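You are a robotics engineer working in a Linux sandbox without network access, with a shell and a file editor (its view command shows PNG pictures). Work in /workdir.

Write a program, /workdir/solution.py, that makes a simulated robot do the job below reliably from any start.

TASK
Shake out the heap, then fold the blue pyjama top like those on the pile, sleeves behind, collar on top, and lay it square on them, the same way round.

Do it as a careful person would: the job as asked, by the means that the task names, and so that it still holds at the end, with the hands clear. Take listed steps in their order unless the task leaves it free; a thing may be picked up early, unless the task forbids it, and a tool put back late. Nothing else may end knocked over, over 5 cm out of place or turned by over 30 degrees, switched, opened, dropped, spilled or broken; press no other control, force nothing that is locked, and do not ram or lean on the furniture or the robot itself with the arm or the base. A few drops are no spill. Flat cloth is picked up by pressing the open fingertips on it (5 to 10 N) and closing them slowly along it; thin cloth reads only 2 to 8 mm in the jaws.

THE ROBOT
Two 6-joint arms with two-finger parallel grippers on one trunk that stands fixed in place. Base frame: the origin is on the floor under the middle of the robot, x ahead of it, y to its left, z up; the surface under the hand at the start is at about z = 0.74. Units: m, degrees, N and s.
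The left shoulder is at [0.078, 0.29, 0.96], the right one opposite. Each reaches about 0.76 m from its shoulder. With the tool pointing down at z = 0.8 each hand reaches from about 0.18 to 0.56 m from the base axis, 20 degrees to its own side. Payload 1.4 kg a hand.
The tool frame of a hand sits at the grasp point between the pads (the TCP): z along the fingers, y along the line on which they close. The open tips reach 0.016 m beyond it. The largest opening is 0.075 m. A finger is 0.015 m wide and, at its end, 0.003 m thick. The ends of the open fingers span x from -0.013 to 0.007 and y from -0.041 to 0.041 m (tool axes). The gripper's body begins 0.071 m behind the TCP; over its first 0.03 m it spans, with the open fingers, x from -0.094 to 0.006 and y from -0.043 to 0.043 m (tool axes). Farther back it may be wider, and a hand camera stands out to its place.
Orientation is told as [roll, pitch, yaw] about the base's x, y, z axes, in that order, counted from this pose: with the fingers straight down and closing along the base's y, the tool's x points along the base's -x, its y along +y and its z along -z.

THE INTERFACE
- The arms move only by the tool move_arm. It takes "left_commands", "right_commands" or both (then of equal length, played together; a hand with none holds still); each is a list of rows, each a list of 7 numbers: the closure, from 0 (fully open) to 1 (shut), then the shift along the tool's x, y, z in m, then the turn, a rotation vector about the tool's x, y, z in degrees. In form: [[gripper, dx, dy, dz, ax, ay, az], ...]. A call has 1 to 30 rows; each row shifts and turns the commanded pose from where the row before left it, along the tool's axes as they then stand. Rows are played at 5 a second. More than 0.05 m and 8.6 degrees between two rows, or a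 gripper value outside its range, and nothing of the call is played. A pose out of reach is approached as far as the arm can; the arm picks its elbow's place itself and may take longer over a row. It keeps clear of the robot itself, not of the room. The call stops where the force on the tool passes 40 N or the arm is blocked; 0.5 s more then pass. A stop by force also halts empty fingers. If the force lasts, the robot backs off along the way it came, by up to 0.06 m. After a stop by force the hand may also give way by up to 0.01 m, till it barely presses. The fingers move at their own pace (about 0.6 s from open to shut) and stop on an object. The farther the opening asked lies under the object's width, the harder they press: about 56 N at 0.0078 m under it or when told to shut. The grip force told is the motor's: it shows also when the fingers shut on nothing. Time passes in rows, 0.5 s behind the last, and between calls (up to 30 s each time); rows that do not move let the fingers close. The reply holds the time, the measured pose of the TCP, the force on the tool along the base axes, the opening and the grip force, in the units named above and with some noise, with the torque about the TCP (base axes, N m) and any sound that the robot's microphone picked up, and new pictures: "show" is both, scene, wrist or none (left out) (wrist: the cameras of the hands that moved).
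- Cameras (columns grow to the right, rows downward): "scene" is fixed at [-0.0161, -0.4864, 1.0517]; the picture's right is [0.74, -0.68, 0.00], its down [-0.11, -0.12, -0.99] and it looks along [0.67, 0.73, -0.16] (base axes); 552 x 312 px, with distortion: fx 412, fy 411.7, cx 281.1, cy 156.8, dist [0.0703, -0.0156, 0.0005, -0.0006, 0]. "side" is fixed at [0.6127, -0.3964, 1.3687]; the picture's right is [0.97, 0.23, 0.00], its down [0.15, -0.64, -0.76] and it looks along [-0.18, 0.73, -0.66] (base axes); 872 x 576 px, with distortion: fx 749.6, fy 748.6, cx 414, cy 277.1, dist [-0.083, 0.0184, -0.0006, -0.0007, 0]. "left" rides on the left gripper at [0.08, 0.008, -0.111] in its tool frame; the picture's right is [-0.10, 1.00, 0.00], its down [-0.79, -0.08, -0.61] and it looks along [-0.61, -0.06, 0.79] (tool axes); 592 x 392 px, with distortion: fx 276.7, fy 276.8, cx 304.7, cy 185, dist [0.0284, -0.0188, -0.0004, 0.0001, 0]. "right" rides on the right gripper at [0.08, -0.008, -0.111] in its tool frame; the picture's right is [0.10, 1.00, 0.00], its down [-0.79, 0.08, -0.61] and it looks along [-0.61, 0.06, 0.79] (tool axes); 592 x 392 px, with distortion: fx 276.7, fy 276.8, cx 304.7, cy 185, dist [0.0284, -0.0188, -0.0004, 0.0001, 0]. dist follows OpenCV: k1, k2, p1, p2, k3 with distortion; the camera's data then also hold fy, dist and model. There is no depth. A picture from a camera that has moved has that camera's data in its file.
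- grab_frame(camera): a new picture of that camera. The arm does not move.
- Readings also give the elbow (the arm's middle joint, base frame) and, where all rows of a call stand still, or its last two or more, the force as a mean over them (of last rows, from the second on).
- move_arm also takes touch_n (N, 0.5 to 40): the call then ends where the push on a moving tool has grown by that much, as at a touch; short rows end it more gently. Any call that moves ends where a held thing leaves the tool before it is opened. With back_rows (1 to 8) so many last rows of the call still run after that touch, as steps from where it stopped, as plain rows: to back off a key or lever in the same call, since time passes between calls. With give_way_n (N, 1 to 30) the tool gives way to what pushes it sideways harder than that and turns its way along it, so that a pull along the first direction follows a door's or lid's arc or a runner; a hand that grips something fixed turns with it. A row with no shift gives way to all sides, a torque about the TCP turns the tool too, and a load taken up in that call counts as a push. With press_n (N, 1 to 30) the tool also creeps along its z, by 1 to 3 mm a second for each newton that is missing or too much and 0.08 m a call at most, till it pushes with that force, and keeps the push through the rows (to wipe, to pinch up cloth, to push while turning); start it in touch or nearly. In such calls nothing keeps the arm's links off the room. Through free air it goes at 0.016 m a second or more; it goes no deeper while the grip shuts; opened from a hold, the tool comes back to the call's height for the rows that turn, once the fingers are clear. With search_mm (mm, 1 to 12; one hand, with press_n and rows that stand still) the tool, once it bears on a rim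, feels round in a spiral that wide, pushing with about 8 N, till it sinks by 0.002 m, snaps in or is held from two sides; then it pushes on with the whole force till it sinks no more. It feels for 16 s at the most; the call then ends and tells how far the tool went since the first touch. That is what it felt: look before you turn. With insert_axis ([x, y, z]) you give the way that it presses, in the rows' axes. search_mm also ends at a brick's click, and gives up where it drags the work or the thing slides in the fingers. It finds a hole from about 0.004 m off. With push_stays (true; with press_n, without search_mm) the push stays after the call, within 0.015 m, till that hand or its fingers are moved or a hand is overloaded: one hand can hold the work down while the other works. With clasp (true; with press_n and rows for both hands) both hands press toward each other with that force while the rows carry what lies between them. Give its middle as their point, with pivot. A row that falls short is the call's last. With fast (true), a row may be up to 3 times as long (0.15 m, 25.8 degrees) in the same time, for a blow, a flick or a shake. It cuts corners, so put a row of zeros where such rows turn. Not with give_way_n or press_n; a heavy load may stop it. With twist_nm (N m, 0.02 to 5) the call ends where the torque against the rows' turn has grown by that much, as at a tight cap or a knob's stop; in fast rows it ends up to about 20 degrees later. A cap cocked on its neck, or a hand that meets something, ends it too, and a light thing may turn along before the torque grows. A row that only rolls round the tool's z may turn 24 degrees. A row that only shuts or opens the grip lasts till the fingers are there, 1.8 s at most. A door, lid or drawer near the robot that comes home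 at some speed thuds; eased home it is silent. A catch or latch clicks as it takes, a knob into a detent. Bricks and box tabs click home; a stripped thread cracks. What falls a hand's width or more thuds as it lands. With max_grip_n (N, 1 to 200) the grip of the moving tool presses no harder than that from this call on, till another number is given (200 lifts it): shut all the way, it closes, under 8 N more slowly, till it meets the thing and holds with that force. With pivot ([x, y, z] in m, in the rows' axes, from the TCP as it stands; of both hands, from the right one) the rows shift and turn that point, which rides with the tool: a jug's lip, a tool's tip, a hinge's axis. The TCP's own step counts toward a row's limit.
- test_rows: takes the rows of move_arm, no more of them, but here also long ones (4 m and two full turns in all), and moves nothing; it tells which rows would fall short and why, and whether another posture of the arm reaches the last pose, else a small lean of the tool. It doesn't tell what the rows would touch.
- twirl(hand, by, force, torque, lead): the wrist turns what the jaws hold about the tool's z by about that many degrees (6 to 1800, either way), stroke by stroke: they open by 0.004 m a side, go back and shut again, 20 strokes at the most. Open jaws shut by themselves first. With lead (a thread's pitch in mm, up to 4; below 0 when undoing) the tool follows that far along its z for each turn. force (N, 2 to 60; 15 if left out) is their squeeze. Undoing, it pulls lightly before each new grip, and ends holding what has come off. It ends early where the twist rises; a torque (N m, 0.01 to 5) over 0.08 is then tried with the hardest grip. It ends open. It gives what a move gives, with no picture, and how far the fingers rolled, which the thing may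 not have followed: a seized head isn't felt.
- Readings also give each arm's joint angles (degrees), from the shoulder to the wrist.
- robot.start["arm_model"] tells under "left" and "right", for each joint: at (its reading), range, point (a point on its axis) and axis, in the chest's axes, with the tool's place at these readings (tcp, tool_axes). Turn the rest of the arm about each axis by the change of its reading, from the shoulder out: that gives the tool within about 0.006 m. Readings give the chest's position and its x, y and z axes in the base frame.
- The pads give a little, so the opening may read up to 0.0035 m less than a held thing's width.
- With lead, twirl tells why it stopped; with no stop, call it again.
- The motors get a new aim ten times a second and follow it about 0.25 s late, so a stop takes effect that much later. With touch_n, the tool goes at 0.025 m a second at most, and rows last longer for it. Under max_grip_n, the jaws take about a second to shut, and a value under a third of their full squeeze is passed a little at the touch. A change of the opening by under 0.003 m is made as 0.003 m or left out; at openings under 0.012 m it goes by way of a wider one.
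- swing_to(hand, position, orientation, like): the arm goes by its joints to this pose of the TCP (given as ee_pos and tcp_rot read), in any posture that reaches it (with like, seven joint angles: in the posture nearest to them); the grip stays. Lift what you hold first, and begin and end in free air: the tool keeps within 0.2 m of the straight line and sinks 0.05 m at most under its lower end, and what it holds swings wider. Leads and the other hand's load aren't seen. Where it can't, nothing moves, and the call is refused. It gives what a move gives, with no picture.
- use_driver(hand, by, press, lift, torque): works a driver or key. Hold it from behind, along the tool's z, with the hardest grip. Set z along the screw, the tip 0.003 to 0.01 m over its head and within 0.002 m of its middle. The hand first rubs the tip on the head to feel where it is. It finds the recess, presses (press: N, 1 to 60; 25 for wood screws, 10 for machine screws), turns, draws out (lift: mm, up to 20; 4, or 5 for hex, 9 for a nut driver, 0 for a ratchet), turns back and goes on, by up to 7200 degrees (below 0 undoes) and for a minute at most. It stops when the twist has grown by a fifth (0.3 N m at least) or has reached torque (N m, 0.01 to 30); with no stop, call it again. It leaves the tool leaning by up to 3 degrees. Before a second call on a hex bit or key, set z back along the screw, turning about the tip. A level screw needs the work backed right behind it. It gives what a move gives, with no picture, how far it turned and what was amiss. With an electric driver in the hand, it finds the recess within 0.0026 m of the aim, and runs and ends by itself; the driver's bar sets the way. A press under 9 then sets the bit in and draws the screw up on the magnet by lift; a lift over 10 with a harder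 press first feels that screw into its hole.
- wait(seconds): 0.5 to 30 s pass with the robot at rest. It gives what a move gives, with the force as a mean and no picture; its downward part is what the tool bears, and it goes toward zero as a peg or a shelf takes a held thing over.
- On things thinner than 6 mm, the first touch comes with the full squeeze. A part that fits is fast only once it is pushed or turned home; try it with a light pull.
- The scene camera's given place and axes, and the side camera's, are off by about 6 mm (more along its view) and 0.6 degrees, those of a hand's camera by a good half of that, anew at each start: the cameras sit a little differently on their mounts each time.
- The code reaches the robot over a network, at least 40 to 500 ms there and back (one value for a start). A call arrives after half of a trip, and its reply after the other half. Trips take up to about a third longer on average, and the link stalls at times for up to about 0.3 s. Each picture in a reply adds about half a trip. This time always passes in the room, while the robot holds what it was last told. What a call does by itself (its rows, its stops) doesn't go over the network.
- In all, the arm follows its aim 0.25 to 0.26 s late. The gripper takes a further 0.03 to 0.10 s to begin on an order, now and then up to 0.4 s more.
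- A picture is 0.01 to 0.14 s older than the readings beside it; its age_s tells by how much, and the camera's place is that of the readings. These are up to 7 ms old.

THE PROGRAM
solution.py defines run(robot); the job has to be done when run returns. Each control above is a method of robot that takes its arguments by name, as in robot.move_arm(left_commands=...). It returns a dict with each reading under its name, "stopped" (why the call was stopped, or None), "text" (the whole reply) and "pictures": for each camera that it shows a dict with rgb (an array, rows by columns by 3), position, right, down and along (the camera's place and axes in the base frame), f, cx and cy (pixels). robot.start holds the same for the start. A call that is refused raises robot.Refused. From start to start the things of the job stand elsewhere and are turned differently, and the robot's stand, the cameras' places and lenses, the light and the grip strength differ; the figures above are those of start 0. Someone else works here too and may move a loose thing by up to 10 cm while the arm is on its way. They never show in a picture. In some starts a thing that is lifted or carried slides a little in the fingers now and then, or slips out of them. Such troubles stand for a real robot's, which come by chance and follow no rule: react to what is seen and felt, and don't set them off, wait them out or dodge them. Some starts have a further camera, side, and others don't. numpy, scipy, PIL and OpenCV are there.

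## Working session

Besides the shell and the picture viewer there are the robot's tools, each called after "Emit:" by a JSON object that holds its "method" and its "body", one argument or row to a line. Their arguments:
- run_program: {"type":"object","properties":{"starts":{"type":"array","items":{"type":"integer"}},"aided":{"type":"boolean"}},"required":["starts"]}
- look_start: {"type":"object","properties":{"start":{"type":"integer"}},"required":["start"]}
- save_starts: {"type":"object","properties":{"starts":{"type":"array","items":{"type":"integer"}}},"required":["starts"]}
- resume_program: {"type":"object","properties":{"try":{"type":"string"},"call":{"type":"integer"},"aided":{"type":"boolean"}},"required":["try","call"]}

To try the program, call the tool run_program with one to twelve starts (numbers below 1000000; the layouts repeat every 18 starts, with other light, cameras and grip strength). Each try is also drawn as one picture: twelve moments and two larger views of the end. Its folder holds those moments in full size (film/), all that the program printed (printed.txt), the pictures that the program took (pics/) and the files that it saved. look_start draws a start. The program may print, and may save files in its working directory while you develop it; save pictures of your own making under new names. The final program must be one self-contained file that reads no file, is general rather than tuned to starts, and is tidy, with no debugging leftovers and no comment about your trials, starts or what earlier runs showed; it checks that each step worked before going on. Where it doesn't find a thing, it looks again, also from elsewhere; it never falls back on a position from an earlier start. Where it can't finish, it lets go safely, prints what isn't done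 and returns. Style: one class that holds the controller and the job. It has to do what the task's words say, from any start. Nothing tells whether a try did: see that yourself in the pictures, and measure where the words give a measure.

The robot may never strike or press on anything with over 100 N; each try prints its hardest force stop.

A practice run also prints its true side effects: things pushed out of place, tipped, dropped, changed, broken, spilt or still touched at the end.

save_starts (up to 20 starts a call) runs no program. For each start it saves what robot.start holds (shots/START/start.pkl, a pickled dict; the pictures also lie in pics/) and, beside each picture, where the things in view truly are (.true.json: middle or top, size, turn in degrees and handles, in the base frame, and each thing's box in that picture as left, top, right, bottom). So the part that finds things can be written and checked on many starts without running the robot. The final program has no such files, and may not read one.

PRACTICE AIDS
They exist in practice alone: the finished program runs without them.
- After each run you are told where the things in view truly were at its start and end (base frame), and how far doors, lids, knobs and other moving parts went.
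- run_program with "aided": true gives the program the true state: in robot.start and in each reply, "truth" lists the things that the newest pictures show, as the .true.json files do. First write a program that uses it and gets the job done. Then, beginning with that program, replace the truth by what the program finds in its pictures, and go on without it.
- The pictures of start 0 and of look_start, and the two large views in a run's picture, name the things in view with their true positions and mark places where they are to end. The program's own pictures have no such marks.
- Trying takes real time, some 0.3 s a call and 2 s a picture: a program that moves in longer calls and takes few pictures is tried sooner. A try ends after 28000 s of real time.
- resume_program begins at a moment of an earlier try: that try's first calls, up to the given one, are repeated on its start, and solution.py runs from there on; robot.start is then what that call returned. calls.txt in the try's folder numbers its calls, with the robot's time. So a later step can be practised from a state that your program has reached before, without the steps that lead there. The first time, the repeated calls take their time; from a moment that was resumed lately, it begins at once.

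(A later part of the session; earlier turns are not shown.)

```bash
cd /workdir && cat src/a_head.py && cat mk.sh && wc -l src/*.py
```

```text
"""Fold the blue pyjama top and lay it on the pile of folded tops.

The top stays face up and is lifted twice, each time pinched at the two ends of a fold line.
First it is lifted by its crease, shaken out, and laid down with the hem half underneath. Then it is
lifted by its left fold and laid on the pile to and fro, so that both sleeves end underneath. That takes
both hands: a pile beyond the left arm's reach is slid nearer for it, and slid back afterwards.

A pose is [x, y, z, yaw, tilt, lean] of the fingertips. Tilt turns the tool about the line on which
the fingers close, so both tips stay level; lean turns it sideways.
"""
import cv2
import numpy as np
from scipy.optimize import least_squares
from scipy.spatial import cKDTree
from scipy.spatial.transform import Rotation

HANDS = ('left', 'right')
SIDES = {'left': 1, 'right': -1}
TABLE = 0.74
TIP = 0.015                       # from the TCP to the fingertips
DOWN = np.diag([-1.0, 1.0, -1.0])  # tool axes with the fingers straight down
UP = np.array([0, 0, 1.0, 0, 0, 0])

# The arm: base of each shoulder, link lengths, and the stand that carries both.
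SHOULDER = {'left': np.array([0.06, 0.3, 0.96]), 'right': np.array([0.06, -0.3, 0.96])}
UPPER_ARM, FOREARM, WRIST, ELBOW_BEND = 0.264, 0.2522, 0.074, np.radians(13.76)
JOINT_LIMITS = np.array([118, 175, 88, 88, 118])
STAND_MIDDLE, STAND_HALF = np.array([0.04, 0, 0.83]), np.array([0.12, 0.41, 0.03])

# How far the six joints may lie from their readings, and a camera from its mount (turn, shift).
ERROR_SPREAD = np.r_[np.radians([1.0, 1.2, 1.5, 2.5, 2.2, 2.5, 0.35, 0.35, 0.35]), [0.003] * 3]

# Balls that cover an arm: the link that each rides on, its place in that link's axes, and its radius.
# The links start at the shoulder, the elbow, the knuckle (where the last two joints cross) and the fingertips.
BALLS = np.array(
    [[0, 0, 0, z, 0.04] for z in (0.09, 0.15, 0.21)]
    + [[1, 0.01, 0, 0, 0.07], [1, 0.05, 0, 0.06, 0.045], [1, 0.04, 0, 0.12, 0.035], [1, 0.02, 0, 0.18, 0.035],
       [1, 0, 0, FOREARM, 0.04], [2, 0.07, 0, 0, 0.038], [2, 0.03, 0, -0.04, 0.03],
       [3, -0.044, 0, -0.18, 0.035], [3, -0.044, 0, -0.135, 0.035], [3, -0.005, 0, -0.05, 0.02],
       [3, 0.08, 0, -0.126, 0.008], [3, 0.04, 0, -0.138, 0]]
    + [[3, x, y, -0.098, 0.015] for x in (-0.084, -0.004) for y in (-0.033, 0.033)])
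LINKS, RADII = BALLS[:, 0].astype(int), BALLS[:, 4]

# The cut of the tops: u runs from the hem to the collar, v from the middle to the left.
HALF_CUT = np.array([(0, 0.166), (0.263, 0.166), (0.247, 0.207), (0.340, 0.263), (0.399, 0.163),
                     (0.438, 0.066), (0.450, 0.055), (0.439, 0.037), (0.434, 0)])
CUT = np.vstack([HALF_CUT, HALF_CUT[-2::-1] * [1, -1]])
LENGTH, HALF_SPAN = HALF_CUT.max(axis=0)
HALF_WIDTH = 0.089                # of a folded top
CREASE = 0.22                     # where it is folded across, so that the hem stays hidden
PILE_TOP = TABLE + 0.042
PILE_HALF = np.array([0.115, 0.095])
REACH = 0.70                      # from the left shoulder, with room to choose the hand's angles
PINCH_OPENING = 0.06
PLEAT = 0.02                      # how far a pinched fold reaches up between the fingers
NEAT = 0.025                      # how far the folded top's edges may lie from the pile's

# Where each hand pinches (u, v) and how it is tilted: on the crease, and on the left fold.
ON_CREASE = {'left': (CREASE, 0.14, 14), 'right': (CREASE, -0.14, 0)}
ON_LEFT_FOLD = {'left': (0.24, HALF_WIDTH, 35), 'right': (0.392, HALF_WIDTH, 0)}

# The way of the left fold over the pile, as (left of its middle, above its top).
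HANGING, TO_THE_RIGHT, TURNING = (0.123, 0.328), [(0.103, 0.322), (-0.047, 0.215)], (-0.096, 0.178)
COMING_BACK, SETTING_DOWN = (0.023, 0.05), [(0.043, 0.032), (0.069, 0.024)]
SHAKE, FIRM, SPAN, FAN = 0.065, (0.45, 0.26, 0.09), 0.0, -10


# ---------------------------------------------------------------- geometry

def unit(degrees):
    return np.array([np.cos(np.radians(degrees)), np.sin(np.radians(degrees))])


def heading_of(vector):
    return np.degrees(np.arctan2(vector[1], vector[0]))


def wrapped(degrees):
    return (degrees + 180) % 360 - 180


def dot(a, b):
    return (a * b).sum(-1)


def normalised(vectors):
    return vectors / (np.linalg.norm(vectors, axis=-1, keepdims=True) + 1e-12)


def axes_of(poses):
    """Tool axes (as columns) of one pose or of many."""
    euler = np.asarray(poses, float)[..., [3, 5, 4]] * [1, 1, -1]
    turns = Rotation.from_euler('ZXY', euler.reshape(-1, 3), degrees=True).as_matrix()
    return (turns @ DOWN).reshape(euler.shape[:-1] + (3, 3))


def pose_of(point, axes):
    yaw, lean, tilt = Rotation.from_matrix(axes @ DOWN).as_euler('ZXY', degrees=True)
    return np.r_[point, yaw, -tilt, lean]


def linkage(hand, tip, axes):
    """The arm behind each tool pose: the axes of its six joints, a point on each, and the joints' angles."""
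    x, z, base = axes[..., 0], axes[..., 2], SHOULDER[hand]
    knuckle = tip - (0.1663 + TIP) * z - 0.044 * x
    out = normalised((knuckle - base) * [1, 1, 0])
    up = np.broadcast_to(UP[:3], out.shape)
    side = np.cross(up, out)
    link = normalised(z - dot(z, side)[..., None] * side)
    wrist, shoulder = knuckle - WRIST * link, base + 0.02 * out
    ahead, above = dot(wrist - shoulder, out), (wrist - shoulder)[..., 2]
    span = np.hypot(ahead, above)
    bend = np.arccos(np.clip((span ** 2 - UPPER_ARM ** 2 - FOREARM ** 2) / (2 * UPPER_ARM * FOREARM), -1, 1))
    rise = np.arctan2(ahead, above) - np.arctan2(FOREARM * np.sin(bend), UPPER_ARM + FOREARM * np.cos(bend))
    pitch = np.arctan2(dot(link, out), link[..., 2]) - rise - bend - ELBOW_BEND
    swing = np.arcsin(np.clip(dot(z, side), -1, 1))
    across = np.cross(side, link)
    roll = np.arctan2(dot(np.cross(across, x), z), dot(across, x))
    elbow = shoulder + UPPER_ARM * (out * np.sin(rise)[..., None] + up * np.cos(rise)[..., None])
    return (np.stack([up, side, side, side, -across, z], -2),
            np.stack([base + 0 * out, shoulder, elbow, wrist, knuckle, knuckle], -2),
            np.stack([np.arctan2(out[..., 1], out[..., 0]), rise, bend + ELBOW_BEND, pitch, swing, roll], -1))


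def twists(hand, tip, axes):
    """How the fingertips turn and shift with each joint."""
    hinges, pivots, _ = linkage(hand, tip, axes)
    return np.concatenate([hinges, np.cross(hinges, tip[..., None, :] - pivots)], -1)


def displaced(tip, axes, twist):
    return tip + twist[..., 3:], Rotation.from_rotvec(twist[..., :3]).as_matrix() @ axes


def posture(hand, poses, errors):
    """For each pose: the room left to the joints' limits (degrees), and the middles of the arm's balls."""
    tip, axes = poses[..., :3], axes_of(poses)
    hinges, pivots, angles = linkage(hand, tip, axes)
    side, (shoulder, elbow, wrist, knuckle) = hinges[..., 1, :], np.moveaxis(pivots, -2, 0)[1:5]
    stretch = UPPER_ARM + FOREARM - np.linalg.norm(wrist - shoulder, axis=-1, keepdims=True)
    slack = np.concatenate([350 * stretch, JOINT_LIMITS - abs(wrapped(np.degrees(angles - errors)))[..., 1:]], -1)
    frames = [np.stack([np.cross(along, side), side, along], -1)
              for along in (normalised(elbow - shoulder), normalised(wrist - elbow), normalised(knuckle - wrist))]
    frames, origins = np.stack(frames + [axes], -3), np.stack([shoulder, elbow, knuckle, tip], -2)
    return slack, origins[..., LINKS, :] + np.einsum('...kij,kj->...ki', frames[..., LINKS, :, :], BALLS[:, 1:4])


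def box_distance(points, half):
    beyond = abs(points) - half
    return np.linalg.norm(np.maximum(beyond, 0), axis=-1) + np.minimum(beyond.max(-1), 0)


def ball_gaps(one, other):
    distances = np.linalg.norm(one[..., :, None, :] - other[..., None, :, :], axis=-1)
    return (distances - RADII[:, None] - RADII).min(-1)


# ---------------------------------------------------------------- the outline of a top

def outline(**values):
    """A top on a plane: the middle of its hem, its heading, and the lines at which it is folded under."""
    return {'x': 0.0, 'y': 0.0, 'z': TABLE + 0.003, 'heading': 0.0, 'scale': 1.0,
            'crease': -1.0, 'crease_slant': 0.0, 'hem': -1.0, 'hem_slant': 0.0,
            'left': 1.0, 'left_slant': 0.0, 'right': 1.0, 'right_slant': 0.0, **values}


def folded(**values):
    return outline(**{'z': PILE_TOP - 0.005, 'crease': 0.233, 'left': HALF_WIDTH, 'right': HALF_WIDTH, **values})


def halved(**values):
    """A top folded across, whose sleeves may lie drawn in a little."""
    return outline(**{'z': TABLE + 0.005, 'crease': CREASE, 'hem': 2 * CREASE - 0.01,
                      'left': 0.24, 'left_slant': -0.135, 'right': 0.24, 'right_slant': -0.135, **values})


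def point_on(top, u, v):
    ahead, left = unit(top['heading']), unit(top['heading'] + 90)
    return np.array([top['x'], top['y']]) + top['scale'] * (np.multiply.outer(u, ahead) + np.multiply.outer(v, left))


def middle_of(top):
    return point_on(top, (LENGTH + max(top['crease'], 0)) / 2, 0)


def from_middle(top, ahead, left):
    return (middle_of(top) + np.multiply.outer(ahead, unit(top['heading']))
            + np.multiply.outer(left, unit(top['heading'] + 90)))


def placed(top, middle, heading):
    turned = {**top, 'heading': heading}
    x, y = middle - middle_of(turned) + [top['x'], top['y']]
    return {**turned, 'x': x, 'y': y}


def apart(one, other):
    return np.linalg.norm(middle_of(one) - middle_of(other))


def cloth_coordinates(top, points):
    offset = (points[..., :2] - [top['x'], top['y']]) / top['scale']
    return offset @ unit(top['heading']), offset @ unit(top['heading'] + 90)


def fold_line(top, side, u):
    """How far from the middle the fold on that side lies."""
    return top[side] + top[side + '_slant'] * (u / LENGTH - 0.5)


def outside_by(top, points):
    """Distance of points from the outline, negative inside."""
    u, v = cloth_coordinates(top, points)
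    edges = np.roll(CUT, -1, axis=0) - CUT
    du, dv = u[..., None] - CUT[:, 0], v[..., None] - CUT[:, 1]
    along = np.clip((du * edges[:, 0] + dv * edges[:, 1]) / dot(edges, edges), 0, 1)
    distance = np.hypot(du - along * edges[:, 0], dv - along * edges[:, 1]).min(-1)
    crossings = ((dv < 0) != (dv < edges[:, 1])) & (du < edges[:, 0] * dv / (edges[:, 1] + 1e-12))
    distance = np.where(crossings.sum(-1) % 2, -distance, distance)
    hem_half = np.maximum(u - top['hem'] - top['hem_slant'] * v, abs(v) - CUT[0, 1])
    return np.max([np.minimum(distance, hem_half), top['crease'] + top['crease_slant'] * v - u,
                   v - fold_line(top, 'left', u), -v - fold_line(top, 'right', u)], 0)


def rim_of(top):
    """Points all round the outline."""
    steps = np.linspace(0, 1, 12, endpoint=False)[:, None, None]
    u, v = (CUT + steps * (np.roll(CUT, -1, axis=0) - CUT)).reshape(-1, 2).T
    u = np.maximum(u, top['crease'] + top['crease_slant'] * v)
    return point_on(top, u, np.clip(v, -fold_line(top, 'right', u), fold_line(top, 'left', u)))


# ---------------------------------------------------------------- pictures

def find_colour(rgb, colour):
    """The pixels of that colour, the pixels where something may hide it, and the points of its visible edge."""
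    red, green, blue = np.moveaxis(cv2.GaussianBlur(rgb.astype(np.float32), (0, 0), 0.8), 2, 0)
    total = red + green + blue + 12
    blueness, greenness = (blue - red) / total, (green - (red + blue) / 2) / total
    plain = (blueness > -0.14) & (blueness < 0.06) & (abs(greenness) < 0.05)
    light = np.percentile(total[plain], 85) if plain.any() else 0
    tint, least = (blueness, 0.08) if colour == 'blue' else (np.where(blueness > -0.12, greenness, 0), 0.06)
    kernel = np.ones((5, 5), np.uint8)
    core = cv2.erode((tint > least).astype(np.uint8), kernel)
    dark = cv2.morphologyEx((plain & (total < 0.5 * light)).astype(np.uint8), cv2.MORPH_OPEN, kernel)
    printed = ((blueness < -0.14) & (greenness > 0.03)).astype(np.uint8)
    hidden = cv2.dilate(dark | cv2.erode(printed, kernel[:3, :3]), kernel, iterations=2) > 0
    hidden[:3], hidden[-3:], hidden[:, :3], hidden[:, -3:] = True, True, True, True
    mask = np.zeros_like(core)
    if core.sum() < 100:
        return mask > 0, hidden, np.zeros((0, 2))
    ground = plain & (total > 0.6 * light)
    level = 0.45 * np.median(tint[core > 0]) + 0.55 * (np.median(tint[ground]) if ground.any() else 0)
    found = (tint > level).astype(np.uint8) & cv2.dilate(core, kernel, iterations=3)
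    contours = cv2.findContours(found, cv2.RETR_EXTERNAL, cv2.CHAIN_APPROX_NONE)[0]
    contours = [c for c in contours if len(c) > 40]
    cv2.drawContours(mask, contours, -1, 1, cv2.FILLED)
    edge = np.vstack([c[:, 0] for c in contours] + [np.zeros((0, 2), int)])
    return mask > 0, hidden, edge[~hidden[edge[:, 1], edge[:, 0]]].astype(float)


def lens_of(picture):
    matrix = [[picture['f'], 0, picture['cx']], [0, picture.get('fy', picture['f']), picture['cy']], [0, 0, 1]]
    return np.array(matrix, float), np.array(picture.get('dist', np.zeros(5)), float)


#!/bin/bash
# mk.sh final | mk.sh dev [extra.py]
cd /workdir
if [ "$1" = final ]; then cat src/a_head.py src/b_ctrl.py src/c_job.py > solution.py
else shift; cat src/a_head.py src/b_ctrl.py src/c_job.py src/z_debug.py "$@" > solution.py; fi
python3 -m py_compile solution.py
  266 src/a_head.py
  266 src/b_ctrl.py
  315 src/c_job.py
   85 src/z_debug.py
  932 total
```

```bash
cd /workdir && cat src/b_ctrl.py
```

```text
class Folder:
    """Moves the arms, finds the things with the hand cameras, and does the job."""

    def __init__(self, robot):
        self.robot = robot
        self.reading = robot.start
        self.errors = {hand: 0 * ERROR_SPREAD for hand in HANDS}
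        self.height_error = {hand: 0.0 for hand in HANDS}
        self.aim = {hand: self.measured(hand) for hand in HANDS}
        self.closure = {hand: float(np.clip(1 - self.opening(hand) / 0.075, 0, 1)) for hand in HANDS}
        self.holding = set()
        self.wall, self.left_wall, self.right_wall = 0.8, 0.39, -0.56
        self.pile = None

    # ------------------------------------------------------------ moving

    def read_tool(self, hand):
        axes = Rotation.from_euler('xyz', self.reading[hand + '_tcp_rot'], degrees=True).as_matrix() @ DOWN
        return self.reading[hand + '_ee_pos'] + TIP * axes[:, 2], axes

    def measured(self, hand):
        tip, axes = self.read_tool(hand)
        pose = pose_of(*displaced(tip, axes, self.errors[hand][:6] @ twists(hand, tip, axes)))
        return pose - self.height_error[hand] * UP

    def opening(self, hand):
        return self.reading[hand + '_grip_width']

    def rows(self, hand, poses, closures):
        """The rows of move_arm that lead from the present aim through the poses."""
        poses = np.vstack([self.aim[hand], poses])
        tips, axes = poses[:, :3], axes_of(poses)
        tips, axes = displaced(tips, axes, -self.errors[hand][:6] @ twists(hand, tips, axes))
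        shifts = np.einsum('nji,nj->ni', axes[:-1], np.diff(tips - TIP * axes[..., 2], axis=0))
        turns = Rotation.from_matrix(axes[:-1].transpose(0, 2, 1) @ axes[1:]).as_rotvec(degrees=True)
        return np.c_[np.clip(closures, 0, 1), shifts, turns].tolist()

    def spaced(self, ways, step, turn):
        """Poses from the present aims through the ways' poses, in step for both hands."""
        keys = np.array([np.vstack([self.aim[hand], way]) for hand, way in ways.items()])
        tracks = []
        for start, end in zip(keys.transpose(1, 0, 2), keys.transpose(1, 0, 2)[1:]):
            size = max(np.linalg.norm((end - start)[:, :3], axis=1).max() / step,
                       abs(end - start)[:, 3:].sum(1).max() / turn)
            tracks.extend(np.linspace(start, end, max(int(np.ceil(size)), 1) + 1)[1:])
        return dict(zip(ways, np.array(tracks).transpose(1, 0, 2)))

    def move(self, ways, closure=None, step=0.044, rest=0, **options):
        """Go straight through the poses. Tells whether the hands got to the end."""
        tracks = self.spaced(ways, step, 8.5)
        count = len(next(iter(tracks.values())))
        closures = {}
        for hand, track in tracks.items():
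            last = self.closure[hand] if closure is None or hand in self.holding else closure
            closures[hand] = np.r_[np.linspace(self.closure[hand], last, count + 1)[1:], [last] * rest]
            tracks[hand] = np.vstack([track] + [track[-1]] * rest)
        for first in range(0, count + rest, 30):
            part = slice(first, first + 30)
            commands = {hand + '_commands': self.rows(hand, track[part], closures[hand][part])
                        for hand, track in tracks.items()}
            self.reading = self.robot.move_arm(**commands, **options)
            cut_short = self.reading.get('stopped') or any('reach' in key for key in self.reading)
            for hand, track in tracks.items():
                self.aim[hand], self.closure[hand] = track[part][-1].copy(), closures[hand][part][-1]
                if cut_short:
                    self.aim[hand] = self.measured(hand)
                    if hand not in self.holding:
                        self.closure[hand] = float(np.clip(1 - self.opening(hand) / 0.075, 0, 1))
                elif 'press_n' in options:
                    self.aim[hand][:3] = self.measured(hand)[:3] - [0, 0, 0.003]
            if cut_short:
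                return False
        return True

    def stay(self, hands, rows, closure=None, **options):
        """Rows that keep the aim, while the fingers move or the tool presses."""
        return self.move({hand: [self.aim[hand]] * rows for hand in hands}, closure, **options)

    def strain(self, tracks, caution):
        """For each pose, how far it goes beyond the arms' reach, into the room or toward the other arm."""
        balls, terms = {}, []
        for hand in HANDS:
            slack, balls[hand] = posture(hand, tracks.get(hand, self.aim[hand]), self.errors[hand][:6])
            if hand not in tracks:
                continue
            points = balls[hand]
            free = [box_distance(points - STAND_MIDDLE, STAND_HALF) - 0.015 * caution, points[..., 2] - TABLE,
                    self.wall - points[..., 0], self.left_wall - points[..., 1], points[..., 1] - self.right_wall]
            if self.pile is not None:
                u, v = cloth_coordinates(self.pile, points)
                local = np.stack([u - (LENGTH + self.pile['crease']) / 2, v, points[..., 2] - TABLE], -1)
                free.append(box_distance(local, np.r_[PILE_HALF, PILE_TOP - TABLE]))
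            free = np.stack([(distance - RADII).min(-1) for distance in free], -1)
            terms += [4 * np.maximum(2 + 3 * caution - slack, 0), 2000 * np.maximum(0.016 - free, 0)]
        terms.append(1000 * np.maximum(0.03 + 0.01 * caution - ball_gaps(balls['left'], balls['right']), 0))
        return np.concatenate(terms, -1)

    def eased(self, tracks, firmness, before=None, caution=1):
        """The tracks with their angles changed as little and as smoothly as the arms' limits allow."""
        hands = list(tracks)
        wanted = np.hstack([tracks[hand][:, 3:] for hand in hands])
        count, width = wanted.shape
        steps = np.eye(count) - np.eye(count, k=-1)
        smooth = np.kron(np.vstack([0.3 * steps, (steps @ steps)[1:]]), np.eye(width))
        start = np.tile(np.hstack([(before or self.aim)[hand][3:] for hand in hands]), count)
        weights = np.hstack([np.broadcast_to(firmness, (count, 3))] * len(hands)).ravel()
        stiffness = smooth.T @ smooth + np.diag(weights ** 2)
        pull = smooth.T @ smooth @ start + weights ** 2 * wanted.ravel()

        def turned(angles):
            parts = np.hsplit(angles.reshape(count, width), len(hands))
            return {hand: np.c_[tracks[hand][:, :3], part] for hand, part in zip(hands, parts)}

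        def strain_at(angles):
            return self.strain(turned(angles), caution)

        def cost(angles):
            return (strain_at(angles) ** 2).sum() + angles @ stiffness @ angles - 2 * pull @ angles

        angles, damping = wanted.ravel().copy(), 0.01
        for _ in range(60):
            strain, now = strain_at(angles), cost(angles)
            slopes = np.stack([strain_at(angles + np.tile(nudge, count)) - strain
                               for nudge in 0.05 * np.eye(width)], -1) / 0.05
            matrix = stiffness.copy()
            for row, slope in enumerate(slopes):
                block = slice(row * width, (row + 1) * width)
                matrix[block, block] += slope.T @ slope
            gradient = np.einsum('nkw,nk->nw', slopes, strain).ravel() + stiffness @ angles - pull
            for _ in range(8):
                trial = angles - np.clip(np.linalg.solve(matrix + damping * np.eye(len(angles)), gradient), -6, 6)
                gain = now - cost(trial)
                if gain > 0:
                    angles, damping = trial, damping / 4
                    break
                damping = 5 * damping + 0.01
            if gain < 0.05:
                break
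        return turned(angles)

    def follow(self, ways, closure=None, step=0.03, rest=0, exact=False, firmness=(0.4, 0.12, 0.1)):
        """Go through the poses with angles that suit the arms, and with wider margins after each stop.

        With exact, the last angles are kept.
        """
        for caution in (1, 2, 3):
            tracks = self.spaced(ways, step, 8.0)
            weights = np.tile(firmness, (len(next(iter(tracks.values()))), 1))
            if exact:
                weights[-1] = 100
            done = self.move(self.eased(tracks, weights, caution=caution), closure, rest=rest)
            if done or any(self.opening(hand) < 0.001 for hand in self.holding):
                return done
            missed = sum(np.linalg.norm(track[:, :3] - self.aim[hand][:3], axis=1) for hand, track in tracks.items())
            ways = {hand: track[min(missed.argmin() + 2, len(track) - 1):] for hand, track in tracks.items()}
        return False

    # ------------------------------------------------------------ seeing

    def view(self, hand, picture):
        """A picture with its camera's place and axes in the frame of the tool as it is read."""
        tip, axes = self.read_tool(hand)
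        return {'hand': hand, 'rgb': picture['rgb'], 'lens': lens_of(picture), 'tip': tip, 'axes': axes,
                'twists': twists(hand, tip, axes), 'place': axes.T @ (picture['position'] - tip),
                'frame': axes.T @ np.array([picture['right'], picture['down'], picture['along']], float).T}

    def snap(self):
        return [self.view(hand, self.robot.grab_frame(camera=hand)['pictures'][hand]) for hand in HANDS]

    @staticmethod
    def camera_of(view, errors):
        tip, axes = displaced(view['tip'], view['axes'], errors[:6] @ view['twists'])
        turn = Rotation.from_rotvec(errors[6:9]).as_matrix()
        return tip + axes @ (view['place'] + errors[9:]), axes @ turn @ view['frame']

    def on_plane(self, view, errors, directions, z):
        place, frame = self.camera_of(view, errors)
        sight = directions @ frame.T
        return place[:2] + sight[:, :2] * (z - place[2]) / np.minimum(sight[:, 2:], -0.05)

    def survey(self, views, colour, z, cell=0.005):
        """A map of the plane at height z: 1 where the colour is seen, -1 where it is not, 0 where hidden."""
        grid = np.stack(np.meshgrid(np.arange(-0.2, 1.1, cell), np.arange(-1.0, 0.8, cell), indexing='ij'), -1)
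        votes = np.zeros(grid.shape[:2], np.float32)
        for view in views:
            mask, hidden, _ = find_colour(view['rgb'], colour)
            place, frame = self.camera_of(view, self.errors[view['hand']])
            local = (np.dstack([grid, np.full(votes.shape, z)]) - place) @ frame
            near = np.hypot(local[..., 0], local[..., 1]) < 1.4 * local[..., 2]
            pixels = np.full(grid.shape, -1, np.float32)
            pixels[near] = cv2.projectPoints(local[near], np.zeros(3), np.zeros(3), *view['lens'])[0][:, 0]
            seen = np.where(mask, 1, np.where(hidden, 0, -0.7)).astype(np.float32)
            votes += cv2.remap(seen, pixels, None, cv2.INTER_NEAREST)
        return grid, np.sign(votes)

    def mismatch(self, views, colour, top, spots):
        """How much of what is seen near these spots is at odds with the outline."""
        grid, votes = self.survey(views, colour, top['z'])
        near = np.linalg.norm(grid[..., None, :] - spots, axis=-1).min(-1) < 0.2
        distance, votes = outside_by(top, grid[near]), votes[near]
        return np.sum((abs(distance) > 0.015) & (distance * votes > 0)) / max(np.sum((distance < 0) & (votes != 0)), 300)

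    def search(self, views, colour, top, headings, cell=0.005):
        """The outline at the places and headings where it covers the colour best, the best first."""
        grid, votes = self.survey(views, colour, top['z'], cell)
        middle_u = (LENGTH + max(top['crease'], 0)) / 2
        half = int((LENGTH - middle_u + 0.09) / cell)
        patch = (np.stack(np.mgrid[-half:half + 1, -half:half + 1], -1)) * cell
        found = []
        for heading in headings:
            x, y = -middle_u * unit(heading)
            inside = outside_by({**top, 'x': x, 'y': y, 'heading': heading}, patch) < 0
            scores = cv2.matchTemplate(votes, inside.astype(np.float32), cv2.TM_CCORR)
            row, column = np.unravel_index(scores.argmax(), scores.shape)
            x, y = grid[row + half, column + half] + [x, y]
            found.append((scores[row, column], {**top, 'x': x, 'y': y, 'heading': float(heading)}))
        return [shape for _, shape in sorted(found, key=lambda pair: -pair[0])]

    def locate(self, views, colour, top, spread, turn, calibrate=False):
        """The best fit of the outline anywhere on the table, turned by up to turn degrees."""
        guesses = []
        for guess in self.search(views, colour, top, top['heading'] + np.arange(-turn, turn + 1, 10)):
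            if all(abs(wrapped(guess['heading'] - other['heading'])) > 25 for other in guesses):
                guesses.append(guess)
        fits = [self.fit(views, colour, guess, spread, calibrate) for guess in guesses[:6]]
        return max(fits, key=lambda shape: shape['seen'] + shape['agrees'])

    def fit(self, views, colour, top, spread, calibrate=False):
        """Fit the outline to the colour's edges. Spread names the values to fit and how far each may be off.

        With calibrate, the errors of the arms' readings are fitted too. The result also holds the edges'
        points, how much of the outline was seen, and how much of the edges agrees with it.
        """
        rays = []
        for view in views:
            edge = find_colour(view['rgb'], colour)[2]
            if len(edge) >= 30:
                directions = np.c_[cv2.undistortPoints(edge[:, None], *view['lens'])[:, 0], np.ones(len(edge))]
                rays.append((view, directions[::1 + len(edge) // 300]))
        if not rays:
            return {**top, 'seen': 0.0, 'agrees': 0.0}
        spread = {'x': 0.05, 'y': 0.05, 'heading': 10.0, **spread}
        arms = np.tile(ERROR_SPREAD, 2 * calibrate)
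        sigmas = np.r_[list(spread.values()), arms, [np.radians(0.4)] * 3 * len(rays)]

        def unpack(guess):
            values, errors, wobbles = np.split(guess * sigmas, [len(spread), len(spread) + len(arms)])
            shape = {**top, **{name: top[name] + value for name, value in zip(spread, values)}}
            errors = dict(zip(HANDS, errors.reshape(2, -1))) if calibrate else self.errors
            edges = [self.on_plane(view, errors[view['hand']] + np.pad(wobble, (6, 3)), directions, shape['z'])
                     for (view, directions), wobble in zip(rays, wobbles.reshape(-1, 3))]
            return shape, errors, np.vstack(edges)

        def misfit(guess, tolerance):
            shape, _, edges = unpack(guess)
            distance = outside_by(shape, edges)
            return np.r_[150 * distance / np.sqrt(1 + (distance / tolerance) ** 2), guess]

        guess = np.zeros(len(sigmas))
        for tolerance in (0.04, 0.012, 0.004):
            guess = least_squares(misfit, guess, args=(tolerance,), max_nfev=15, ftol=1e-4).x
        shape, errors, edges = unpack(guess)
        return {**shape, 'errors': errors, 'edges': edges,
                'seen': np.mean(cKDTree(edges).query(rim_of(shape))[0] < 0.012),
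                'agrees': np.mean(abs(outside_by(shape, edges)) < 0.008)}
```

```bash
cd /workdir && cat src/c_job.py
```

```text
    # ------------------------------------------------------------ looking for things

    def look_from(self, poses):
        self.follow(poses, closure=1, step=0.044, rest=2)
        return self.snap()

    def look_over_table(self, near, y):
        """Both cameras look over the table from the line x = near on, at either side of y."""
        y = np.clip(y, -0.15, 0.12)
        return self.look_from({hand: [max(near + 0.03, 0.22), y + side * 0.17, 0.99, 0, -5, 0]
                               for hand, side in SIDES.items()})

    def look_over_pile(self, middle, shift=0.0, yaw=0.0):
        """Both cameras look at that place on the right, the left one from as near as it comfortably gets."""
        x, y = np.maximum(middle - 0.085 * unit(yaw) + [0, shift], [0.26, self.right_wall + 0.12])
        return self.look_from({'left': [np.clip(x, 0.3, 0.36), max(y + 0.26, -0.13), 0.96, -35, 0, -25],
                               'right': [x, y, 1.0, yaw, -10, 0]})

    def find_open_top(self, views):
        """Find the top lying open, and from many views of it how the arms differ from their readings."""
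        top = self.locate(views, 'blue', outline(), {'scale': 0.003}, 180, calibrate=True)
        for shift in (0, 0.06, -0.06):
            x, y = middle_of(top) if top['agrees'] > 0.7 else (0.42, 0.0)
            self.wall = min(self.wall, x + LENGTH / 2)
            views = views + self.look_over_pile([x, y + shift - 0.4])
            views += self.look_over_table(x - LENGTH / 2, y + shift)
            views += self.look_from({hand: [x, y + side * 0.17, 0.92, 90, tilt, 0]
                                     for (hand, side), tilt in zip(SIDES.items(), (0, -5))})
            top = self.locate(views, 'blue', outline(), {'scale': 0.003}, 180, calibrate=True)
            if top['seen'] > 0.8 and top['agrees'] > 0.8:
                self.errors = top['errors']
                self.aim = {hand: self.measured(hand) for hand in HANDS}
                self.wall = rim_of(top)[:, 0].max()
                return top, views
            views = []
        raise RuntimeError('the blue top was not found lying open')

    def find_halved_top(self, expected):
        """Look for the top that is folded across, from further places too until its outline is clear."""
        spread = {'scale': 0.003, 'crease': 0.02, 'crease_slant': 0.05, 'hem': 0.02, 'hem_slant': 0.05,
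                  'left': 0.02, 'left_slant': 0.1, 'right': 0.02, 'right_slant': 0.1}
        views, top = [], expected
        for shift, turn in ((0, 0), (0.06, -15), (-0.06, 15)):
            from_above, _ = self.look_from({'left': [*point_on(top, CREASE, shift), 1.0, top['heading'] + turn, -3, 0],
                                            'right': [0.3, middle_of(top)[1] - 0.26, 1.0, -20, 0, 0]})
            views.append(from_above)
            top = self.locate(views, 'blue', halved(heading=expected['heading']), spread, 30)
            if top['seen'] > 0.6 and top['agrees'] > 0.75:
                return top
            top = top if top['agrees'] > 0.5 else expected
        if top is expected:
            raise RuntimeError('the blue top was not found folded across')
        return top

    def find_top_again(self, top):
        if top['crease'] > 0:
            return self.find_halved_top(top)
        return self.find_open_top(self.look_over_table(top['x'], top['y']))[0]

    def find_pile(self, middle, heading, views=()):
        """Look for the pile's top in these views, and from further places until its outline is clear."""
        for shift, yaw in ((0, 0), (0.08, -25), (-0.04, 15), (-0.1, -10)):
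            views = views or self.look_over_pile(middle, shift, heading + yaw)
            found = self.locate(views, 'green', folded(heading=heading), {'scale': 0.015}, 40)
            if found['seen'] > 0.7 and found['agrees'] > 0.75 and abs(found['scale'] - 1) < 0.06:
                self.pile = placed(folded(), middle_of(found), found['heading'])
                return self.pile
            views, middle = (), middle_of(found) if found['agrees'] > 0.6 else middle
        raise RuntimeError('the pile was not found')

    def find_laid_top(self):
        """Look for the folded top on the pile, from further places too until its outline is clear."""
        views, expected = [], {**self.pile, 'z': PILE_TOP + 0.012}
        for shift, yaw in ((0, 0), (0.06, -20), (-0.04, 15)):
            _, from_above = self.look_over_pile(middle_of(expected), shift, expected['heading'] + yaw)
            views.append(from_above)
            top = self.locate(views, 'blue', expected, {'left': 0.01, 'right': 0.01, 'crease': 0.02}, 10)
            if top['seen'] > 0.55 and top['agrees'] > 0.55:
                return top
        raise RuntimeError('the blue top was not found folded on the pile')

    # ------------------------------------------------------------ handling cloth

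    def pinch_poses(self, top, places, turn):
        """Poses at the places on the top, with level fingertips and within the arms' limits."""
        wanted = {hand: np.r_[point_on(top, u, v), top['z'], top['heading'] + turn, tilt, 0]
                  for hand, (u, v, tilt) in places.items()}
        tracks = self.eased({hand: np.array([pose + 0.04 * UP, pose]) for hand, pose in wanted.items()},
                            (1.2, 0.1, 100), before=wanted)
        return {hand: track[-1] for hand, track in tracks.items()}

    def pinch(self, spots):
        """Press the open fingertips on the cloth, close them and lift a little.

        Returns the poses in which they first pressed on it, or None if a hand got nothing.
        """
        self.move({hand: spot + 0.017 * UP for hand, spot in spots.items()}, step=0.02, rest=2)
        self.aim = {hand: self.measured(hand) for hand in HANDS}
        self.move({hand: spot + np.r_[-0.013 * axes_of(spot)[:2, 2], 0.007, 0, 0, 0] for hand, spot in spots.items()},
                  rest=1)
        self.stay(HANDS, 6, press_n=7)
        misses = {hand: (self.measured(hand) - spot)[:3] for hand, spot in spots.items()}
        if all(np.linalg.norm(miss) < 0.025 for miss in misses.values()):
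            for hand, miss in misses.items():
                self.height_error[hand] += miss[2]
                self.aim[hand][2] -= miss[2]
            touch = {hand: self.measured(hand) for hand in HANDS}
            if not self.stay(HANDS, 5, closure=1, rest=1, press_n=7):
                self.stay(HANDS, 1, closure=1, rest=2)
            self.holding = set(HANDS)
            self.move({hand: touch[hand] + 0.035 * UP for hand in HANDS}, step=0.02)
            if self.holds():
                return touch
            self.move({hand: touch[hand] + 0.012 * UP for hand in HANDS}, step=0.02)
        self.release(np.zeros(2))
        return None

    def holds(self):
        return all(0.001 < self.opening(hand) < 0.02 for hand in HANDS)

    def take(self, top, places, turn):
        """Pinch the top at the places; where it has moved or a pinch does not take, look again and try anew.

        Returns the top, and the poses in which the hands took it.
        """
        settled = False
        for _ in range(5):
            spots = self.pinch_poses(top, places, turn)
            self.follow({hand: spot + 0.06 * UP for hand, spot in spots.items()}, closure=1 - PINCH_OPENING / 0.075,
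                        step=0.04, rest=2, exact=True)
            if settled or self.mismatch(self.snap(), 'blue', top, [spot[:2] for spot in spots.values()]) < 0.04:
                touch = self.pinch(spots)
                if touch:
                    return top, touch
            before, top = top, self.find_top_again(top)
            settled = apart(top, before) < 0.015
        raise RuntimeError('the blue top could not be pinched')

    @staticmethod
    def spanned(span, middle, height, direction, tilts, leans, turn=0):
        """Poses for both hands, a span apart along the direction, and turned against it by so much."""
        return {hand: np.r_[middle + side * span / 2 * unit(direction), height, direction + turn, tilt, lean]
                for (hand, side), tilt, lean in zip(SIDES.items(), tilts, leans)}

    def carry(self, *keys, **options):
        """Take the top through these pairs of poses."""
        self.follow({hand: [key[hand] for key in keys] for hand in HANDS}, **{'step': 0.025, **options})
        if not self.holds():
            raise RuntimeError('the blue top slipped from a hand')
        if any(np.linalg.norm((self.measured(hand) - keys[-1][hand])[:3]) > 0.06 for hand in HANDS):
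            raise RuntimeError('the hands were stopped while they carried the blue top')

    def trim(self):
        """Take the arms' sag out of the aims that follow."""
        for hand in HANDS:
            self.aim[hand][:3] = self.measured(hand)[:3]

    def release(self, outward):
        """Open, and draw the fingers off outward so that the pleats fall flat."""
        self.holding.clear()
        self.stay(HANDS, 1, closure=0.45, rest=2)
        self.follow({hand: [self.aim[hand] + np.r_[0.03 * outward, height, 0, 0, 0] for height in (0.03, 0.11)]
                     for hand in HANDS}, step=0.02)

    def let_go(self):
        """Lower whatever is still held, and take the hands off it."""
        if self.holding:
            self.follow({hand: np.r_[aim[:2], min(aim[2], PILE_TOP + 0.04), aim[3:]] for hand, aim in self.aim.items()})
            self.release(np.zeros(2))

    # ------------------------------------------------------------ sliding the pile

    def place_in_reach(self, pile):
        """The pile moved just so far that the left hand reaches over all of it."""
        middle = middle_of(pile)
        for distance in np.arange(0, 0.4, 0.01):
            heading = pile['heading'] - np.clip(130 * distance, 0, max(pile['heading'] + 18, 0))
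            across = (heading + pile['heading']) / 2 + 90
            way = heading_of([np.clip(middle[0], 0.38, min(self.wall - 0.25, 0.44)) - middle[0], distance])
            goal = placed(pile, middle + distance * unit(np.clip(way, across - 22, across + 22)), heading)
            if np.linalg.norm(from_middle(goal, -0.093, -HALF_WIDTH) - SHOULDER['left'][:2]) < REACH:
                break
        return goal

    def slide_pile(self, goal):
        """Push the pile with the right fingertips, at the spot on its side that also turns it as wanted."""
        pile, turn = self.pile, goal['heading'] - self.pile['heading']
        side = np.sign((middle_of(goal) - middle_of(pile)) @ unit(pile['heading'] + 90))
        starts, ends = (from_middle(shape, np.linspace(-0.06, 0.06, 49), -side * PILE_HALF[1]) for shape in (pile, goal))
        levers, ways = (starts + ends - middle_of(pile) - middle_of(goal)) / 2, ends - starts
        turns = (levers[:, 0] * ways[:, 1] - levers[:, 1] * ways[:, 0]) / (0.08 ** 2 + dot(levers, levers))
        best = abs(np.degrees(turns) - turn).argmin()
        start, end, off = starts[best], ends[best], -side * unit(pile['heading'] + 90)
        if side > 0:
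            angles = (pile['heading'], np.clip(200 * (start[0] - 0.32), 0, 38), -6)
            gap, low, firmness = 0.027, 0.013, (0.4, 0.05, 0.6)
        else:
            angles = (pile['heading'] + 75, -10, 0)
            gap, low, firmness = 0.045, 0.016, (0.2, 0.6, 0.05)

        def pose(point, away, height):
            return np.r_[point + away * off, TABLE + height, angles]

        self.follow({'right': pose(start, gap, 0.13)}, closure=1, step=0.044, firmness=firmness)
        self.pile = None
        if self.follow({'right': pose(start, gap, 0.025)}, step=0.02, rest=1, firmness=firmness):
            self.aim['right'][:3] = self.measured('right')[:3]
            push = self.spaced({'right': [pose(start, gap - 0.01, low), pose(end, 0.004, low)]}, 0.012, 8)
            self.move(self.eased(push, firmness), rest=1)
        end = self.aim['right'][:2]
        self.follow({'right': [pose(end, 0.02, 0.02), pose(end, gap, 0.14)]}, firmness=firmness)
        self.pile = goal

    def bring_pile_in_reach(self):
        for _ in range(4):
            goal = self.place_in_reach(self.pile)
            if apart(goal, self.pile) < 0.025:
                return
            self.slide_pile(goal)
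            self.find_pile(middle_of(goal), goal['heading'])
        raise RuntimeError('the pile could not be slid within reach of both hands')

    def put_pile_back(self, home, top):
        """Slide the pile home, following it by the top that now covers it."""
        for _ in range(3):
            pile, before = self.pile, top
            if apart(home, pile) < 0.025:
                return
            self.slide_pile(home)
            top = self.find_laid_top()
            self.pile = placed(pile, middle_of(pile) + middle_of(top) - middle_of(before),
                               pile['heading'] + top['heading'] - before['heading'])
        if apart(home, self.pile) > 0.05:
            raise RuntimeError('the pile is not back in its place')

    # ------------------------------------------------------------ the job

    def shake_and_fold_across(self, top):
        """Lift the top by its crease, shake it, and lay it down, collar to the right, on its hem half."""
        top, touch = self.take(top, ON_CREASE, 90)
        left, right = touch['left'], touch['right']
        span, tilts = np.linalg.norm((left - right)[:2]) + 0.003, (left[4], right[4])
        self.carry(self.spanned(span, (left + right)[:2] / 2 - [0.04, 0], 1.06, heading_of(left - right), tilts, (-15, -15)))
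        self.move({hand: [aim + [SHAKE / 2, 0, -SHAKE, 0, 0, 0], aim] * 4 for hand, aim in self.aim.items()},
                  step=0.1, rest=4, fast=True)
        heading, middle = -78, np.array([np.clip(self.wall - 0.26, 0.405, 0.42), 0.02])

        def key(ahead, height, leans):
            return self.spanned(span, middle + ahead * unit(heading), TABLE + height, heading + 90, tilts, leans)

        self.carry(key(0.13, 0.245, (-45, -10)), rest=4)
        self.trim()
        self.carry(key(0.125, 0.212, (-45, -10)), key(-0.02, 0.083, (-33, -17)), step=0.015)
        self.trim()
        self.carry(key(-0.075, 0.028, (-27, -20)), key(PLEAT - 0.115, 0.02, (-25, -20)), step=0.015)
        self.release(-unit(heading))
        return self.find_halved_top(placed(halved(), middle, heading))

    def fold_sides_onto_pile(self, top):
        """Lift the top by its left fold and lay it on the pile, to the right and back, sleeves underneath."""
        top, touch = self.take(top, ON_LEFT_FOLD, 0)
        left, right = touch['left'], touch['right']
        middle, direction = (left + right)[:2] / 2, heading_of(left - right)
        span, tilts = np.linalg.norm((left - right)[:2]) + SPAN, np.array([left[4] + FAN, right[4]])
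        ahead = cloth_coordinates(top, middle)[0] - (LENGTH + top['crease']) / 2
        heading = self.pile['heading']

        def key(aside, height):
            high = max(height - 0.08, 0) / 0.24
            return self.spanned(span, from_middle(self.pile, ahead, aside), PILE_TOP + height, heading + 180,
                                tilts + [0, 6 * high], (-50, 35 * high), -180)

        self.carry(self.spanned(span, middle - [0.05, 0], 0.98, direction, tilts, (-10, 10), -180),
                   self.spanned(span, np.array([0.42, middle[1] - 0.04]), 1.11, direction + 15, tilts, (-20, 30), -180),
                   firmness=FIRM)
        self.carry(key(*HANGING), rest=4, firmness=FIRM)
        self.trim()
        self.carry(*(key(*place) for place in TO_THE_RIGHT), step=0.02, firmness=FIRM)
        self.trim()
        self.carry(key(*TURNING), step=0.015, rest=2, firmness=FIRM)
        self.carry(key(*COMING_BACK), step=0.015, firmness=FIRM)
        self.trim()
        self.carry(*(key(*place) for place in SETTING_DOWN), step=0.015, firmness=FIRM)
        self.release(unit(heading + 90))
        return self.find_laid_top()

    def lies_neatly(self, top):
        """Whether the folded top has the pile's heading, and reaches just to its edges on all four sides."""
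        edges = np.percentile(cloth_coordinates(self.pile, top['edges']), (1, 99), axis=1)
        wanted = [[self.pile['crease'], -HALF_WIDTH], [LENGTH, HALF_WIDTH]]
        return abs(edges - wanted).max() < NEAT and abs(top['heading'] - self.pile['heading']) < 10

    def do_job(self):
        top, views = self.find_open_top([self.view(hand, self.robot.start['pictures'][hand]) for hand in HANDS])
        self.find_pile(middle_of(top) - [0, 0.4], 0, views)
        self.right_wall = rim_of(self.pile)[:, 1].min() - 0.07
        top = self.shake_and_fold_across(top)
        home = self.find_pile(middle_of(self.pile), self.pile['heading'])
        self.bring_pile_in_reach()
        top = self.fold_sides_onto_pile(self.find_halved_top(top))
        neat = self.lies_neatly(top)
        self.put_pile_back(home, top)
        if not neat:
            raise RuntimeError('the blue top is on the pile, but does not lie square on it')
        print('Done: the blue top lies folded on the pile.')


def run(robot):
    folder = Folder(robot)
    try:
        folder.do_job()
    except (RuntimeError, robot.Refused) as problem:
        folder.let_go()
        print('Not done:', problem)
```

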